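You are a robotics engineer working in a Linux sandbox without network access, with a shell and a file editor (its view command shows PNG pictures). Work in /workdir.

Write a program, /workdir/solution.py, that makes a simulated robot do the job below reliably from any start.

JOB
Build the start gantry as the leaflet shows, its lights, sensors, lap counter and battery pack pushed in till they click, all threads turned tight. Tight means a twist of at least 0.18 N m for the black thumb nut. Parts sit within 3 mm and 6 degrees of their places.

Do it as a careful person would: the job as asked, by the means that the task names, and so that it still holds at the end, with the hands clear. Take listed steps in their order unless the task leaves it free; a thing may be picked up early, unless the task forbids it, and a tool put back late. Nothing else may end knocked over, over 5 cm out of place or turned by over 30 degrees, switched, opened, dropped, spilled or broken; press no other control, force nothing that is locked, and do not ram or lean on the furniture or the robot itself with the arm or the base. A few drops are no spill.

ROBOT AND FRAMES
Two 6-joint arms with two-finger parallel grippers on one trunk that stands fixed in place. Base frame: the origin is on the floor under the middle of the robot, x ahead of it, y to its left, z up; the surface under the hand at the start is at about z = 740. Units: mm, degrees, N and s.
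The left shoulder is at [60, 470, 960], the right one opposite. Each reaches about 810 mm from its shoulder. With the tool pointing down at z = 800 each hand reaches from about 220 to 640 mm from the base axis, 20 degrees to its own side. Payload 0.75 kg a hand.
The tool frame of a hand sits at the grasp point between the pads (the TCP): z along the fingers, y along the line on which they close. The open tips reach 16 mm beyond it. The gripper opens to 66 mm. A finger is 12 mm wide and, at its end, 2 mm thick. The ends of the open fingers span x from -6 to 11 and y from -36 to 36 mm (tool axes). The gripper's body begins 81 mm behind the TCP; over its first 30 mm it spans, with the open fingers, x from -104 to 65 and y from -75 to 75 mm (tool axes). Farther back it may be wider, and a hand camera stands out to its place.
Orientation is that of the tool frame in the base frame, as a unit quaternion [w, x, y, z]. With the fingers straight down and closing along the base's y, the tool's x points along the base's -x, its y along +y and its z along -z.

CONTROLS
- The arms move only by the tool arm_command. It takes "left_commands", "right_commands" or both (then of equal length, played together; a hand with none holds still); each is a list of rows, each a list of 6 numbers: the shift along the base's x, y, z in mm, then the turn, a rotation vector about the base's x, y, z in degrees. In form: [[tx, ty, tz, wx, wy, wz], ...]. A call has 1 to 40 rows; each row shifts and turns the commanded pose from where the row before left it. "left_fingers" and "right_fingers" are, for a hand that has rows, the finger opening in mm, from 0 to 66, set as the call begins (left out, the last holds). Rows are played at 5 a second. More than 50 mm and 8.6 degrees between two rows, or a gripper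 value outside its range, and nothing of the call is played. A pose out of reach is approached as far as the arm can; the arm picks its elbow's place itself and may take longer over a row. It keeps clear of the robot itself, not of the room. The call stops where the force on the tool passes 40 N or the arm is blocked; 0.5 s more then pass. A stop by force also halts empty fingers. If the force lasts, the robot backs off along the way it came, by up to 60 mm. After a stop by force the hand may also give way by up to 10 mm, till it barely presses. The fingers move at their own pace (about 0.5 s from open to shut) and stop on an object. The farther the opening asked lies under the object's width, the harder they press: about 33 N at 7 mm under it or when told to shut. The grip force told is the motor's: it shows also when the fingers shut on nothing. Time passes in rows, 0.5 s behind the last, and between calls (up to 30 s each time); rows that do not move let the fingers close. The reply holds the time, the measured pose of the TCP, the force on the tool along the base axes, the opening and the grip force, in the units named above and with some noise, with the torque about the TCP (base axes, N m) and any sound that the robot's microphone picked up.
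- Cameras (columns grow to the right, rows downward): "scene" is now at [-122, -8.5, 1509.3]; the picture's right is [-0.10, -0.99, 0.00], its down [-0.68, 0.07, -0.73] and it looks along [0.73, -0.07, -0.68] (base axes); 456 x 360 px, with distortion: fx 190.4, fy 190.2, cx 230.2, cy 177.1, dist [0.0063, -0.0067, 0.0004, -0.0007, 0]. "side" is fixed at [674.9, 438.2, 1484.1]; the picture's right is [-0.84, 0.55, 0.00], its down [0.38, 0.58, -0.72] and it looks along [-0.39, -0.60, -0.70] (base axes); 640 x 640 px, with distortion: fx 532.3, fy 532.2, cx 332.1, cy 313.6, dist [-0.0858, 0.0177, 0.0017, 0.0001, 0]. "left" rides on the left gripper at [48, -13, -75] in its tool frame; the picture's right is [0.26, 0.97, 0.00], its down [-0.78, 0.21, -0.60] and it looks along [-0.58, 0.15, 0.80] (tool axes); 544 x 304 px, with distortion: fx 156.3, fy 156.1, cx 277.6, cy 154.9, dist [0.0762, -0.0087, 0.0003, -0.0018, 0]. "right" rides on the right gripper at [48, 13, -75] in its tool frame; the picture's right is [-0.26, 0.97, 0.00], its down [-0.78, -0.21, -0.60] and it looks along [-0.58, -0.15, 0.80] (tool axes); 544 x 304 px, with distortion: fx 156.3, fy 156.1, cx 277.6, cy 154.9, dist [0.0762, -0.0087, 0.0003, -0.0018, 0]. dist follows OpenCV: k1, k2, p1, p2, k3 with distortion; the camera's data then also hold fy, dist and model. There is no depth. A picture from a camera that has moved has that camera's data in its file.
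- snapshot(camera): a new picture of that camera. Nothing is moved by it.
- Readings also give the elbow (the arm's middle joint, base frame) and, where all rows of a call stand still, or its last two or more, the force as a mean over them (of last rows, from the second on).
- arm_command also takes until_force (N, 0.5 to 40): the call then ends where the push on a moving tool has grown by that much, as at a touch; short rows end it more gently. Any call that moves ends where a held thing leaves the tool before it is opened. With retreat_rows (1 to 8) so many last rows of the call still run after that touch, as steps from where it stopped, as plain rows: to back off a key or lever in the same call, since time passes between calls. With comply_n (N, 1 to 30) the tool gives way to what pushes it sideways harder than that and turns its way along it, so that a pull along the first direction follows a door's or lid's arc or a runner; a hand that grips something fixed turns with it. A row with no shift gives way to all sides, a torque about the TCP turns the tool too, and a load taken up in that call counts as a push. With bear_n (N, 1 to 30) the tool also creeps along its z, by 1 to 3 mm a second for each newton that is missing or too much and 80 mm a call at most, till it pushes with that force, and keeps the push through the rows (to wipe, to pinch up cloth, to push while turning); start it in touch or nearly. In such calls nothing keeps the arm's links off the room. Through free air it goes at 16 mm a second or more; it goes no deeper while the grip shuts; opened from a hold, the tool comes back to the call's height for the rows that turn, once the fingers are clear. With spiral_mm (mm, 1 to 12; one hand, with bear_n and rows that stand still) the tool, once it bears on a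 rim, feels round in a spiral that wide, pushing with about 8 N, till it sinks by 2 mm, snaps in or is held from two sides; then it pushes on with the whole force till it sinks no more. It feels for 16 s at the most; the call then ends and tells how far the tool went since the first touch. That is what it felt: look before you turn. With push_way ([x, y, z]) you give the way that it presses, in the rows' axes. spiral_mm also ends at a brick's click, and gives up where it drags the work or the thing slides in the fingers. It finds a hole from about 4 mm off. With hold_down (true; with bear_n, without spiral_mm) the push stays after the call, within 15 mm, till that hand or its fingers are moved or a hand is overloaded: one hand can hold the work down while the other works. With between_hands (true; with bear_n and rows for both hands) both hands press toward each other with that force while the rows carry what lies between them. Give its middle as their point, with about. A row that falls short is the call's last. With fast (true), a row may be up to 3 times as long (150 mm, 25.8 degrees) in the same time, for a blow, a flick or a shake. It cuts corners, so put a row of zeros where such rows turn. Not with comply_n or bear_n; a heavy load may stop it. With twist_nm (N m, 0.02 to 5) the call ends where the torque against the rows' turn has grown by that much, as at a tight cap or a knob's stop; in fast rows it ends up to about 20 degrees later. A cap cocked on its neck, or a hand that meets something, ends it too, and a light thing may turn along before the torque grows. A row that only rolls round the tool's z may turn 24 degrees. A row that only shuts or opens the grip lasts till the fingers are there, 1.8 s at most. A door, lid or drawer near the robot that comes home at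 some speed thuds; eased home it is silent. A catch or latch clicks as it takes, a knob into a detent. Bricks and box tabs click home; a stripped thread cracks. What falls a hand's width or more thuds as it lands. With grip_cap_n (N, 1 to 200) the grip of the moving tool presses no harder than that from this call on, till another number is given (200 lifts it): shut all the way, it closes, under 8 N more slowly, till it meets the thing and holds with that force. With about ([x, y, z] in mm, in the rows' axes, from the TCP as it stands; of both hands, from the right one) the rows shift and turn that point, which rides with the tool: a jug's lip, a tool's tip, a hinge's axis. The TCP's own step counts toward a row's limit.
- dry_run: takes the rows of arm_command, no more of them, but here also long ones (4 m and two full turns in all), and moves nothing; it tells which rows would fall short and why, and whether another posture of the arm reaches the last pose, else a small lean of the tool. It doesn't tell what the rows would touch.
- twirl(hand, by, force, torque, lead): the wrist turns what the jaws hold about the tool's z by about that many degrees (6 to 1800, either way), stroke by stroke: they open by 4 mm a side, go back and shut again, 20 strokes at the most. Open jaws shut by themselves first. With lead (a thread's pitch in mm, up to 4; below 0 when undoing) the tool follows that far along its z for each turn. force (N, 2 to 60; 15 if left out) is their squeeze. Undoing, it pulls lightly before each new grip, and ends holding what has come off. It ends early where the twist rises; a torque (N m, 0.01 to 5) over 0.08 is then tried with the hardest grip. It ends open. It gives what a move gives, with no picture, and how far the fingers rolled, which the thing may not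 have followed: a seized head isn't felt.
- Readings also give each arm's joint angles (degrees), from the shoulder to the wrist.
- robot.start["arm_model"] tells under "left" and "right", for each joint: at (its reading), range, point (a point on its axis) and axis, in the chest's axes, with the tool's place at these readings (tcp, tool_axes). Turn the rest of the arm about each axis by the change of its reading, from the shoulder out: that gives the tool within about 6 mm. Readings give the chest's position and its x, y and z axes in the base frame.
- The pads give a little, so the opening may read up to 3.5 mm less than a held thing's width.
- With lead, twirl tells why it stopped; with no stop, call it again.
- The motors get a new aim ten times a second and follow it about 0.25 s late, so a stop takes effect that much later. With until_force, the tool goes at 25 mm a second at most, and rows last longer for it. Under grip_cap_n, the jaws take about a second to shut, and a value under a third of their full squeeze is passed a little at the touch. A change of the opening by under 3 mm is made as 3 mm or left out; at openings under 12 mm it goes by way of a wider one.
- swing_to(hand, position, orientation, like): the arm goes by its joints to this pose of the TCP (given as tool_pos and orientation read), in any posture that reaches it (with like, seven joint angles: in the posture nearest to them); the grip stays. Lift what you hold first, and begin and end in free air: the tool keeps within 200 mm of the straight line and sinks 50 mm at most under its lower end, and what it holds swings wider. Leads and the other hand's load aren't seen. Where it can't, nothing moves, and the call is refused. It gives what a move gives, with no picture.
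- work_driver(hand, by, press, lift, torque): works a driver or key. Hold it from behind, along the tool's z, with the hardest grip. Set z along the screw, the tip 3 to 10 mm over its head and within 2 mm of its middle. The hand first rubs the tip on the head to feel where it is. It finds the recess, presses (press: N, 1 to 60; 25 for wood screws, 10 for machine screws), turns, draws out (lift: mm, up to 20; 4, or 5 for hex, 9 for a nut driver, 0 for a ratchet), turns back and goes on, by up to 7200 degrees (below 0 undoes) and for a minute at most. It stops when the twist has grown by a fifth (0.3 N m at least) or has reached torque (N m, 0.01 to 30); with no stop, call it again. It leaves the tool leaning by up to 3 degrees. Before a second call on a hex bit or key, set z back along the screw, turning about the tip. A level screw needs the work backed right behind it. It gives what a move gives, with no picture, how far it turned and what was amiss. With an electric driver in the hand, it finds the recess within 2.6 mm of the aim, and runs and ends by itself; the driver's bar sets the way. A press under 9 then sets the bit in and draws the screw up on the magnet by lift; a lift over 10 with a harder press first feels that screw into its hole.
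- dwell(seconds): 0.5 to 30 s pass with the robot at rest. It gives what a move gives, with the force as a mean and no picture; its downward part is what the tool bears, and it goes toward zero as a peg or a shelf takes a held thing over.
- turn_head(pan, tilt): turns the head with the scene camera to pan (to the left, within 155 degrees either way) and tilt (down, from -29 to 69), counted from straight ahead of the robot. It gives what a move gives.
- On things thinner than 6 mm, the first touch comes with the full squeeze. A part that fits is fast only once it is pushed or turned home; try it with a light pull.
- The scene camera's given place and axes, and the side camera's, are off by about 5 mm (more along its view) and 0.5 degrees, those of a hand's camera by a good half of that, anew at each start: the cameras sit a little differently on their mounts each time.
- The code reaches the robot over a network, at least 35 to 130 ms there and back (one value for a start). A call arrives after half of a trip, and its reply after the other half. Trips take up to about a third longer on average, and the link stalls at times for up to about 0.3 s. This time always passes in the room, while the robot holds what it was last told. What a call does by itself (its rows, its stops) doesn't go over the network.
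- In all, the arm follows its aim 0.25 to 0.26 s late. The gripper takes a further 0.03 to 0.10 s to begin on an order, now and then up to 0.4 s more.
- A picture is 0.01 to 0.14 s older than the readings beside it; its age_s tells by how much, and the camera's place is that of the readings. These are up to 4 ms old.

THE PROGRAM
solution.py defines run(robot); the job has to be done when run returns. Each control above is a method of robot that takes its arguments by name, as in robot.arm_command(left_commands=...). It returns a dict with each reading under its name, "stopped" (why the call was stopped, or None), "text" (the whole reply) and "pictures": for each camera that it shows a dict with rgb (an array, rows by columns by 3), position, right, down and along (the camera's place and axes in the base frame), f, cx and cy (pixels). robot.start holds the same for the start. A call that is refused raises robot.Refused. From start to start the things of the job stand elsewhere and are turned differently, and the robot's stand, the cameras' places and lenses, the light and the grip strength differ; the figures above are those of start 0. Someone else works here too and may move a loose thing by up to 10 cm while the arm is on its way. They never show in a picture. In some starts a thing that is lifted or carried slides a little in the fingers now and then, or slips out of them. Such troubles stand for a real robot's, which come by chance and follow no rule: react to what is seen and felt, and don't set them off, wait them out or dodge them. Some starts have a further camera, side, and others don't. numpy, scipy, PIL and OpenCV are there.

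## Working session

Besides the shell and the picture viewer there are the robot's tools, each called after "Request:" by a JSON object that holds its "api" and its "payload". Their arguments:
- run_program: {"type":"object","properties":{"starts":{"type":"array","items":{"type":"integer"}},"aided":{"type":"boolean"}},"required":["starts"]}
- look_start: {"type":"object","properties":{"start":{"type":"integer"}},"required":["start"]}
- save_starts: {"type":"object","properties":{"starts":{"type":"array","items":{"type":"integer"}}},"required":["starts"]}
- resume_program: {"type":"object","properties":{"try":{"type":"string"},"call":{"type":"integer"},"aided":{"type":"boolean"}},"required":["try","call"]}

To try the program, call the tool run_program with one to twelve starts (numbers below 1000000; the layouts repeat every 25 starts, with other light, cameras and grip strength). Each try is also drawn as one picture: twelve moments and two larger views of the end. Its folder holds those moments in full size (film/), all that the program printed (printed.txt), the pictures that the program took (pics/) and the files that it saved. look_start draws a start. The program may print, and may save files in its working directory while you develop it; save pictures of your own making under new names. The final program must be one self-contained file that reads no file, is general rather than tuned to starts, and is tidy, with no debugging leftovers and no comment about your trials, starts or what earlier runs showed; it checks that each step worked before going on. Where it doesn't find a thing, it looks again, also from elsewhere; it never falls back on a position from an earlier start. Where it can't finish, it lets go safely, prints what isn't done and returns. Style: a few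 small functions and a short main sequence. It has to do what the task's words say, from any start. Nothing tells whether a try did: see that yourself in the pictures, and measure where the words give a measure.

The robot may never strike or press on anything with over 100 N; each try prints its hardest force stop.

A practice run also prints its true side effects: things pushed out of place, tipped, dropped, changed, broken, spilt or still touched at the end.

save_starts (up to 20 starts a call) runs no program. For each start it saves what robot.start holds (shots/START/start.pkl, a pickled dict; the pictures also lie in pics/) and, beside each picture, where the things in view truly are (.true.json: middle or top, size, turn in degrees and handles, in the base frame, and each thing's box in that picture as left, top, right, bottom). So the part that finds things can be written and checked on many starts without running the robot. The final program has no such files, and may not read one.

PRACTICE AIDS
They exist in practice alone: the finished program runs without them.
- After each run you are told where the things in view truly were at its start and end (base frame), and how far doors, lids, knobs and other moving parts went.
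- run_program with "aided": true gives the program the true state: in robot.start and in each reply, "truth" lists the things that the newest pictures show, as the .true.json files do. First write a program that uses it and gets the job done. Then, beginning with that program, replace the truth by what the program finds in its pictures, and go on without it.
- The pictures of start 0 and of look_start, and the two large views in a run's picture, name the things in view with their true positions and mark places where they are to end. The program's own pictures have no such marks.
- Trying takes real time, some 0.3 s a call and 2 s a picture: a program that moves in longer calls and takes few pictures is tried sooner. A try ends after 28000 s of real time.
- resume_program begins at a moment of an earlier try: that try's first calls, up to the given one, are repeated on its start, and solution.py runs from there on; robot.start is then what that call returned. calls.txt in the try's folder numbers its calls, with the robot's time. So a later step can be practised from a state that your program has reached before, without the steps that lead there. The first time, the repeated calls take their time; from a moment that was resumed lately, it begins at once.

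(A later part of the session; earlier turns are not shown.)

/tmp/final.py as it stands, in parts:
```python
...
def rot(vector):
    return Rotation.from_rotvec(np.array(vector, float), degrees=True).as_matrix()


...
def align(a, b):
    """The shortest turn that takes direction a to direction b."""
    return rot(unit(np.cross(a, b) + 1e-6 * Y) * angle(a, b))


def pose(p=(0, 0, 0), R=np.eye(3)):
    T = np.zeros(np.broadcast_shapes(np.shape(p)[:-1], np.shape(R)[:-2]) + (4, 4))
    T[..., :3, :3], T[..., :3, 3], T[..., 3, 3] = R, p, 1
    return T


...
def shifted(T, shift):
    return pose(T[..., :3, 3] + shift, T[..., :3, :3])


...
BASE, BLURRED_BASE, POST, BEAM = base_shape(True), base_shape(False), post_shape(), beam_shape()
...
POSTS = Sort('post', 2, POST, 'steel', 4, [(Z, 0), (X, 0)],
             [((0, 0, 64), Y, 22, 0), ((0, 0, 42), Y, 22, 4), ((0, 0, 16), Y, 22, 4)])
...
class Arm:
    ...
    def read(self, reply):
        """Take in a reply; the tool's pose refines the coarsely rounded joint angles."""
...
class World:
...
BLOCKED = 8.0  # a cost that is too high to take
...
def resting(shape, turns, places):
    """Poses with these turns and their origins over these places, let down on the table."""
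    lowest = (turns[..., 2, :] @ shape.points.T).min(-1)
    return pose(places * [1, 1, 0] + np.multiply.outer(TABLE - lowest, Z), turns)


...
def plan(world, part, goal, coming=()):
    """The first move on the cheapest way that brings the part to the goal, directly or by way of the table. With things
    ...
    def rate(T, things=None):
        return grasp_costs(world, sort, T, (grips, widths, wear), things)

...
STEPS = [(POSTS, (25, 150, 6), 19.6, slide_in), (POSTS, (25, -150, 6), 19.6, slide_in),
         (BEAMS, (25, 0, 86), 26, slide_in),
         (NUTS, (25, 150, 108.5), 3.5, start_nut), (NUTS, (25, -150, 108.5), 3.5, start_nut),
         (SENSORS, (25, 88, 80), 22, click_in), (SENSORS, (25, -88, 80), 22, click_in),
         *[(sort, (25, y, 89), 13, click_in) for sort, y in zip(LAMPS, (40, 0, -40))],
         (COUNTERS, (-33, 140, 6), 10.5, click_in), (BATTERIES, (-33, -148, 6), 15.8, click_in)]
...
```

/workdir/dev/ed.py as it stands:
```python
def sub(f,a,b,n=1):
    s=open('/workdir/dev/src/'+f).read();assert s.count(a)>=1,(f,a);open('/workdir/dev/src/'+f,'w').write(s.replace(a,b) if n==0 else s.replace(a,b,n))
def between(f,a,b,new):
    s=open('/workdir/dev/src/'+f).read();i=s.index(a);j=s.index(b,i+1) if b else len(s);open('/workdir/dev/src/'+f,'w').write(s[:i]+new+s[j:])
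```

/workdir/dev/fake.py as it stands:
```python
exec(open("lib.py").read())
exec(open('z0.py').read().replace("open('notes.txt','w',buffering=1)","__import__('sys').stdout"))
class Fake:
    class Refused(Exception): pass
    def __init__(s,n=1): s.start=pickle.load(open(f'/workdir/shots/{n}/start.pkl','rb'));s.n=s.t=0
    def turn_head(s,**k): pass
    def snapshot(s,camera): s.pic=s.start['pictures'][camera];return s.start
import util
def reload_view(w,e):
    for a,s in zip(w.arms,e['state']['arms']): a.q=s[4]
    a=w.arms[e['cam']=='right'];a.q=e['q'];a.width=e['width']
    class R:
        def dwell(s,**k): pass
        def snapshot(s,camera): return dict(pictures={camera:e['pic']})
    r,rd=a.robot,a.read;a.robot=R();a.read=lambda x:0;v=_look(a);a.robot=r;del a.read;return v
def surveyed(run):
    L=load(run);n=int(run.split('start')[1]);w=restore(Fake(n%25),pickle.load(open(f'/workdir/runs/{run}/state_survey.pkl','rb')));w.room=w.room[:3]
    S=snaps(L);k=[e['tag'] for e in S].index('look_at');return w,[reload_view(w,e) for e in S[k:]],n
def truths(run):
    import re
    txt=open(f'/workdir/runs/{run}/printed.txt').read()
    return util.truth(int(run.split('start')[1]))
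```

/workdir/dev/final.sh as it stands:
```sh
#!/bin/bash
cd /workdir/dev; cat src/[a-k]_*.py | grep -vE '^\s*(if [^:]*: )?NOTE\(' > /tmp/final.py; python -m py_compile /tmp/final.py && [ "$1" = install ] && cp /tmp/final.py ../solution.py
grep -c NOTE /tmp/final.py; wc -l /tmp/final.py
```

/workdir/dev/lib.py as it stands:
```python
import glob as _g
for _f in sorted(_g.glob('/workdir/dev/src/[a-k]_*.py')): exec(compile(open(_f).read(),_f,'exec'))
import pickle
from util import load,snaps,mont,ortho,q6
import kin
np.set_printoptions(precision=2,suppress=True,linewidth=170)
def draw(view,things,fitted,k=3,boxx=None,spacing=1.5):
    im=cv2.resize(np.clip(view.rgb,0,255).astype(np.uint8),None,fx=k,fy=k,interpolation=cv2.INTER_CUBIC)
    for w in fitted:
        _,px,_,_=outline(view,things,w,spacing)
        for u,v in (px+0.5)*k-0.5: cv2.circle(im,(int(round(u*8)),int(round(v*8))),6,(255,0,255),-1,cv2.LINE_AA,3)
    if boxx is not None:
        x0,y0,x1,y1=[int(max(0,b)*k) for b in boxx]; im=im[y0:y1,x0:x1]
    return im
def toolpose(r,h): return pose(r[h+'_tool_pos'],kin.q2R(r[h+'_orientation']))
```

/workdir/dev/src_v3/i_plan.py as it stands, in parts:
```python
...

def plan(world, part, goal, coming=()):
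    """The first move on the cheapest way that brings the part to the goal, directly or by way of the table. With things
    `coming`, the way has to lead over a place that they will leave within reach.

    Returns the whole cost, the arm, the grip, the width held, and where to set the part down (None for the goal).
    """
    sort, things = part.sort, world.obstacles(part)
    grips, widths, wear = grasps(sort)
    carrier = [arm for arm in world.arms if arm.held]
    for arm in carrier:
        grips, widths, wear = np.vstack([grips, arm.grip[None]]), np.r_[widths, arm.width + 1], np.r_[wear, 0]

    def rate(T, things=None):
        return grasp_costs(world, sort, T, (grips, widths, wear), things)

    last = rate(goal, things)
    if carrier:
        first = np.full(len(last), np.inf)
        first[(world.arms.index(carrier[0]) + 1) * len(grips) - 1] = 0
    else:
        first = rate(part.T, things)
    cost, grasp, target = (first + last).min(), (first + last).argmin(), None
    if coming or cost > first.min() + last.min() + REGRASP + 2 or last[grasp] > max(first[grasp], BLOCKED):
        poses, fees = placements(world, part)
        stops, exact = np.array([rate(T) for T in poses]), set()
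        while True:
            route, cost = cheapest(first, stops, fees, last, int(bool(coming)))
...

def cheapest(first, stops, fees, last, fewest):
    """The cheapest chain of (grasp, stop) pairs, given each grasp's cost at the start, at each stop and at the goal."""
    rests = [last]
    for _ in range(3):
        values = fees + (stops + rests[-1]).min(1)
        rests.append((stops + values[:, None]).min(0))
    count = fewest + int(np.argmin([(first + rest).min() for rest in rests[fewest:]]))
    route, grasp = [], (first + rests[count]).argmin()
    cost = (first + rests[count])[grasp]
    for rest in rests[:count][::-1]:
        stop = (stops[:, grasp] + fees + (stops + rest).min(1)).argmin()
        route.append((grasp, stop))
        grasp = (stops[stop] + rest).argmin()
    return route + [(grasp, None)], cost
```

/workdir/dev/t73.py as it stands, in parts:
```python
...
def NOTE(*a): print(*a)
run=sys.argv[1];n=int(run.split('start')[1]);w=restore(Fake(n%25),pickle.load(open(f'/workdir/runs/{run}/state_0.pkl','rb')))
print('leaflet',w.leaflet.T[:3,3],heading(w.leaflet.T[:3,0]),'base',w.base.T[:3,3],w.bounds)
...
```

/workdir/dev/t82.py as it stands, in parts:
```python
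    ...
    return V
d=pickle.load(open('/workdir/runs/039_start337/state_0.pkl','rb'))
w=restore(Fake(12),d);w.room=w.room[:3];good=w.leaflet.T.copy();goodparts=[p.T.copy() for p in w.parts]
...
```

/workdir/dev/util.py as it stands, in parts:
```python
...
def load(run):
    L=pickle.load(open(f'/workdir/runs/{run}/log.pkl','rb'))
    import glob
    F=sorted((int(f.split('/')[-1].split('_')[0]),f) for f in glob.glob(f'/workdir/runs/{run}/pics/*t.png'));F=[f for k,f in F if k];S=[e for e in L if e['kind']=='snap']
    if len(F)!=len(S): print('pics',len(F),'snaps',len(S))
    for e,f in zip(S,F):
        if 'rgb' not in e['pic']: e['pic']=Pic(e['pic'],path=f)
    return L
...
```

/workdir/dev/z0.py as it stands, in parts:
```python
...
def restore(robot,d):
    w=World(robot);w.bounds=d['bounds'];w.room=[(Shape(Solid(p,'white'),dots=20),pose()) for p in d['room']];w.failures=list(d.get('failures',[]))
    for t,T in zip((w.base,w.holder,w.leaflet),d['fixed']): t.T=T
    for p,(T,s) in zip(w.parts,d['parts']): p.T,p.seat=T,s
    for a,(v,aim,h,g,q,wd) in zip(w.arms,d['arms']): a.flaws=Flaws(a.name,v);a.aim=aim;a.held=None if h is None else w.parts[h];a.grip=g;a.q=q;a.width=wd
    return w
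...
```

```bash
cd /workdir/dev; cp -r src src_v4; f=$(basename $(grep -l "^def plan" src/*.py)); python3 - "$f" <<'E'
import sys
from ed import *
sub(sys.argv[1],"""    last = rate(goal, things)
""","""    last = rate(goal, things)
    if sort is POSTS:
        last += BLOCKED * np.tile(grips[:, 0, 3] > 30, 2)  # these grips keep the seat out of the camera's view
""")
E
diff -r src_v4 src; cat > t91.py <<'E'
exec(open("fake.py").read())
import sys,glob
def NOTE(*a): pass
new=plan
s=open(glob.glob('src_v4/'+sys.argv[1])[0]).read();exec(s[s.index('def plan('):s.index('def cheapest')]);old=plan
def say(r): return '%.1f %s x%.0f %s'%(r[0],r[1].name[0],r[2][0,3],'direct' if r[4] is None else 'via')
if sys.argv[2]=='stand':
  for run in sys.argv[3:]:
    w=restore(Fake(int(run.split('start')[1])%25),pickle.load(open(f'/workdir/runs/{run}/state_0.pkl','rb')));w.room=w.room[:3];out=[]
    for p in [p for p in w.parts if p.sort is POSTS]:
        g=w.base.T@pose(STEPS[0][1]);a,b=old(w,p,g),new(w,p,g);out.append('same x%.0f'%b[2][0,3] if np.allclose(a[2],b[2]) and a[1] is b[1] and abs(a[0]-b[0])<1e-9 else 'DIFF '+say(a)+' -> '+say(b))
    print(run[9:],out,flush=True)
else:
    w=restore(Fake(12),pickle.load(open('/workdir/runs/039_start337/state_0.pkl','rb')));w.room=w.room[:3];p=[p for p in w.parts if p.sort is POSTS][0]
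    for h in (0,60,120,180,240,300):
        p.T=resting(POST,rot(h*Z)@align(X,Z),np.array([330,300,0.]));p.T=shifted(p.T,(np.array([330,290,0])-p.middle)*[1,1,0]);g=w.base.T@pose(STEPS[0][1])
        print(h,say(old(w,p,g)),'->',say(new(w,p,g)),flush=True)
E
(timeout 70 python3 t91.py $f stand $(ls ../runs | grep -E "^03[34]") > /tmp/a.txt 2>&1 & timeout 70 python3 t91.py $f lie > /tmp/b.txt 2>&1; wait); cat /tmp/a.txt /tmp/b.txt
```

```text
diff -r src_v4/i_plan.py src/i_plan.py
95a96,97
>     if sort is POSTS:
>         last += BLOCKED * np.tile(grips[:, 0, 3] > 30, 2)  # these grips keep the seat out of the camera's view
300 ['same x-29', 'same x-29']
301 ['same x-14', 'same x-14']
302 ['same x-14', 'same x-14']
303 ['same x-29', 'same x-29']
304 ['same x-14', 'same x-14']
305 ['same x-14', 'same x-14']
306 ['same x-14', 'same x-14']
307 ['same x-14', 'same x-14']
308 ['same x-14', 'same x-14']
309 ['same x-14', 'same x19']
310 ['same x-14', 'same x-14']
311 ['same x-14', 'same x-14']
312 ['same x-14', 'same x-14']
313 ['same x-14', 'same x-14']
314 ['same x-14', 'DIFF 2.2 l x35 direct -> 4.5 l x19 direct']
315 ['same x-14', 'same x-14']
316 ['same x-14', 'same x-14']
317 ['same x-14', 'same x-14']
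318 ['same x-14', 'same x-14']
319 ['same x-29', 'same x-29']
320 ['same x-29', 'same x-29']
329 ['same x-14', 'same x-14']
335 ['same x-14', 'same x-14']
336 ['same x-14', 'same x-14']
0 4.5 l x-53 direct -> 4.5 l x-53 direct
60 4.2 l x65 direct -> 7.0 l x65 via
120 4.2 l x65 direct -> 7.0 l x65 via
180 3.5 l x58 direct -> 4.4 l x-53 direct
240 3.0 l x-53 direct -> 3.0 l x-53 direct
300 4.4 l x48 direct -> 5.6 l x-53 direct
```

```bash
cd /workdir/dev; sed -i 's/grips\[:, 0, 3\] > 30, 2)/grips[:, 0, 3] > 40, 2)/' src/i_plan.py; ./final.sh install; cp ../solution.py final_v5.py; diff final_v4.py final_v5.py; awk 'length>120' ../solution.py | wc -l; timeout 30 python3 t91.py i_plan.py stand 034_start314
```

```text
0
2020 /tmp/final.py
1444a1445,1446
>     if sort is POSTS:
>         last += BLOCKED * np.tile(grips[:, 0, 3] > 40, 2)  # these grips keep the seat out of the camera's view
0
314 ['same x-14', 'same x35']
```

Request:
{"api": "run_program", "payload": {"starts": [365,370,371,372]}}

```text
start 365: the program ran to its end; ended at 2029 s after 963 calls; force stops 0; side effects: none; picture: runs/042_start365/film.png
truly, at the start (base frame, mm): gantry beam middle [309.0, -46.0, 748.0], turned -88.0 degrees; gantry post middle [528.0, 166.0, 793.0], turned -125.0 degrees; gantry post middle [352.0, 173.0, 793.0], turned -103.0 degrees; black thumb nut middle [401.0, 161.0, 747.0], turned 39.0 degrees; black thumb nut middle [286.0, 187.0, 747.0], turned -6.0 degrees; lane sensor middle [426.0, -541.0, 750.0], turned -151.0 degrees; lane sensor middle [250.0, 19.0, 750.0], turned -107.0 degrees; red start light middle [379.0, -433.0, 752.0], turned -118.0 degrees; yellow start light middle [402.0, -488.0, 752.0], turned 2.0 degrees; green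 start light middle [491.0, -452.0, 752.0], turned -104.0 degrees; lap counter middle [469.0, -375.0, 752.0], turned 137.0 degrees; battery pack middle [244.0, -288.0, 749.0], turned -50.0 degrees; start line base middle [435.0, -65.0, 753.0], turned -90.0 degrees; leaflet middle [632.0, -289.0, 873.0], turned -90.0 degrees
truly, at the end (base frame, mm): gantry beam middle [461.0, -65.0, 834.0], turned -90.0 degrees; gantry post middle [460.0, -215.0, 799.0], turned 89.0 degrees; gantry post middle [460.0, 85.0, 799.0], turned 89.0 degrees; black thumb nut middle [460.0, -215.0, 849.0], turned 54.0 degrees; black thumb nut middle [460.0, 85.0, 849.0], turned 111.0 degrees; lane sensor middle [461.0, -153.0, 839.0], turned 163.0 degrees; lane sensor middle [460.0, 23.0, 839.0], turned 168.0 degrees; red start light middle [460.0, -25.0, 851.0], turned -123.0 degrees; yellow start light middle [461.0, -65.0, 851.0], turned -151.0 degrees; green start light middle [461.0, -105.0, 851.0], turned -173.0 degrees; lap counter middle [402.0, 75.0, 770.0], turned -90.0 degrees; battery pack middle [402.0, -213.0, 770.0], turned 89.0 degrees; leaflet middle [632.0, -289.0, 873.0], turned -90.0 degrees
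The start gantry is built.

start 370: the program ran to its end; ended at 2110 s after 1059 calls; force stops 0; side effects: none; picture: runs/042_start370/film.png
truly, at the start (base frame, mm): gantry beam middle [327.0, -112.0, 748.0], turned -78.0 degrees; gantry post middle [469.0, 126.0, 793.0], turned -100.0 degrees; gantry post middle [540.0, 101.0, 793.0], turned -108.0 degrees; black thumb nut middle [560.0, 268.0, 747.0], turned 87.0 degrees; black thumb nut middle [438.0, 173.0, 747.0], turned 139.0 degrees; lane sensor middle [389.0, -513.0, 750.0], turned -95.0 degrees; lane sensor middle [461.0, -436.0, 754.0], turned 102.0 degrees; red start light middle [506.0, -499.0, 752.0], turned -77.0 degrees; yellow start light middle [460.0, -307.0, 752.0], turned 115.0 degrees; green start light middle [535.0, -357.0, 752.0], turned -89.0 degrees; lap counter middle [308.0, -361.0, 749.0], turned 69.0 degrees; battery pack middle [536.0, -406.0, 749.0], turned -39.0 degrees; leaflet middle [685.0, -327.0, 873.0], turned -90.0 degrees; start line base middle [485.0, -115.0, 753.0], turned -90.0 degrees
truly, at the end (base frame, mm): gantry beam middle [511.0, -115.0, 834.0], turned -90.0 degrees; gantry post middle [510.0, 35.0, 799.0], turned -1.0 degrees; gantry post middle [510.0, -265.0, 799.0], turned 178.0 degrees; black thumb nut middle [510.0, 35.0, 849.0], turned 133.0 degrees; black thumb nut middle [510.0, -265.0, 849.0], turned -167.0 degrees; lane sensor middle [510.0, -27.0, 839.0], turned -175.0 degrees; lane sensor middle [511.0, -203.0, 839.0], turned -154.0 degrees; red start light middle [510.0, -75.0, 851.0], turned -55.0 degrees; yellow start light middle [511.0, -115.0, 851.0], turned -146.0 degrees; green start light middle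 [511.0, -155.0, 851.0], turned 175.0 degrees; lap counter middle [452.0, 25.0, 770.0], turned -90.0 degrees; battery pack middle [452.0, -263.0, 770.0], turned 90.0 degrees
truly, parts that move: pedal bin lid turns from 0 (shut) to 94 (open) degrees: -0 at the start, -0 to -0 on the way, -0 at the end
The start gantry is built.

start 371: the program ran to its end; ended at 2359 s after 1099 calls; force stops 0; side effects: none; picture: runs/042_start371/film.png
truly, at the start (base frame, mm): gantry beam middle [288.0, 60.0, 748.0], turned -82.0 degrees; gantry post middle [567.0, 173.0, 793.0], turned -117.0 degrees; gantry post middle [531.0, 247.0, 793.0], turned -99.0 degrees; black thumb nut middle [429.0, 275.0, 747.0], turned -11.0 degrees; black thumb nut middle [287.0, 302.0, 747.0], turned 118.0 degrees; lane sensor middle [459.0, -392.0, 750.0], turned -60.0 degrees; lane sensor middle [502.0, -326.0, 750.0], turned 160.0 degrees; red start light middle [362.0, -439.0, 752.0], turned -78.0 degrees; yellow start light middle [242.0, -269.0, 752.0], turned 5.0 degrees; green start light middle [329.0, -464.0, 752.0], turned -1.0 degrees; lap counter middle [421.0, -424.0, 752.0], turned 103.0 degrees; battery pack middle [250.0, -405.0, 749.0], turned 171.0 degrees; start line base middle [435.0, -65.0, 753.0], turned -90.0 degrees; leaflet middle [607.0, -238.0, 873.0], turned -90.0 degrees
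truly, at the end (base frame, mm): gantry beam middle [461.0, -65.0, 834.0], turned -90.0 degrees; gantry post middle [461.0, -215.0, 799.0], turned 178.0 degrees; gantry post middle [461.0, 85.0, 799.0], turned -91.0 degrees; black thumb nut middle [461.0, 85.0, 849.0], turned 93.0 degrees; black thumb nut middle [461.0, -215.0, 849.0], turned 87.0 degrees; lane sensor middle [461.0, -153.0, 839.0], turned -153.0 degrees; lane sensor middle [461.0, 23.0, 839.0], turned -90.0 degrees; red start light middle [461.0, -25.0, 851.0], turned -170.0 degrees; yellow start light middle [461.0, -65.0, 851.0], turned -178.0 degrees; green start light middle [461.0, -105.0, 851.0], turned 168.0 degrees; lap counter middle [403.0, 75.0, 770.0], turned -90.0 degrees; battery pack middle [403.0, -213.0, 770.0], turned 90.0 degrees; leaflet middle [607.0, -238.0, 873.0], turned -90.0 degrees
truly, parts that move: pedal bin lid turns from 0 (shut) to 94 (open) degrees: -0 at the start, -0 to -0 on the way, -0 at the end
Trying again, because the base is not where it was.
Trying again, because the base is not where it was.
Trying again, because the base is not where it was.
Trying again, because the base is not where it was.
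Trying again, because the base is not where it was.
Trying again, because the base is not where it was.
Trying again, because the base is not where it was.
Trying again, because the base is not where it was.
Trying again, because the base is not where it was.
The start gantry is built.

start 372: the program ran to its end; ended at 2206 s after 1141 calls; force stops 0; side effects: none; picture: runs/042_start372/film.png
truly, at the start (base frame, mm): gantry beam middle [382.0, -98.0, 748.0], turned -94.0 degrees; gantry post middle [577.0, 41.0, 793.0], turned -125.0 degrees; gantry post middle [590.0, 183.0, 793.0], turned -99.0 degrees; black thumb nut middle [477.0, 210.0, 747.0], turned 84.0 degrees; black thumb nut middle [489.0, 125.0, 747.0], turned 97.0 degrees; lane sensor middle [308.0, -298.0, 750.0], turned -98.0 degrees; lane sensor middle [460.0, -319.0, 754.0], turned -160.0 degrees; red start light middle [493.0, -493.0, 752.0], turned 48.0 degrees; yellow start light middle [504.0, -444.0, 756.0], turned -31.0 degrees; green start light middle [298.0, -17.0, 752.0], turned 142.0 degrees; lap counter middle [388.0, -524.0, 749.0], turned -147.0 degrees; battery pack middle [298.0, -431.0, 749.0], turned -148.0 degrees; start line base middle [485.0, -115.0, 753.0], turned -90.0 degrees; leaflet middle [662.0, -315.0, 873.0], turned -91.0 degrees
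truly, at the end (base frame, mm): gantry beam middle [511.0, -115.0, 834.0], turned -90.0 degrees; gantry post middle [510.0, -265.0, 799.0], turned 179.0 degrees; gantry post middle [510.0, 35.0, 799.0], turned -91.0 degrees; black thumb nut middle [510.0, -265.0, 849.0], turned -30.0 degrees; black thumb nut middle [510.0, 35.0, 849.0], turned -1.0 degrees; lane sensor middle [510.0, -27.0, 839.0], turned -179.0 degrees; lane sensor middle [511.0, -203.0, 839.0], turned 141.0 degrees; red start light middle [511.0, -75.0, 851.0], turned -153.0 degrees; yellow start light middle [511.0, -115.0, 851.0], turned -151.0 degrees; green start light middle [511.0, -155.0, 851.0], turned -153.0 degrees; lap counter middle [452.0, 25.0, 770.0], turned -90.0 degrees; battery pack middle [453.0, -263.0, 770.0], turned 90.0 degrees; leaflet middle [662.0, -315.0, 873.0], turned -91.0 degrees
truly, parts that move: pedal bin lid turns from 0 (shut) to 94 (open) degrees: -0 at the start, -0 to -0 on the way, -0 at the end
The start gantry is built.
```

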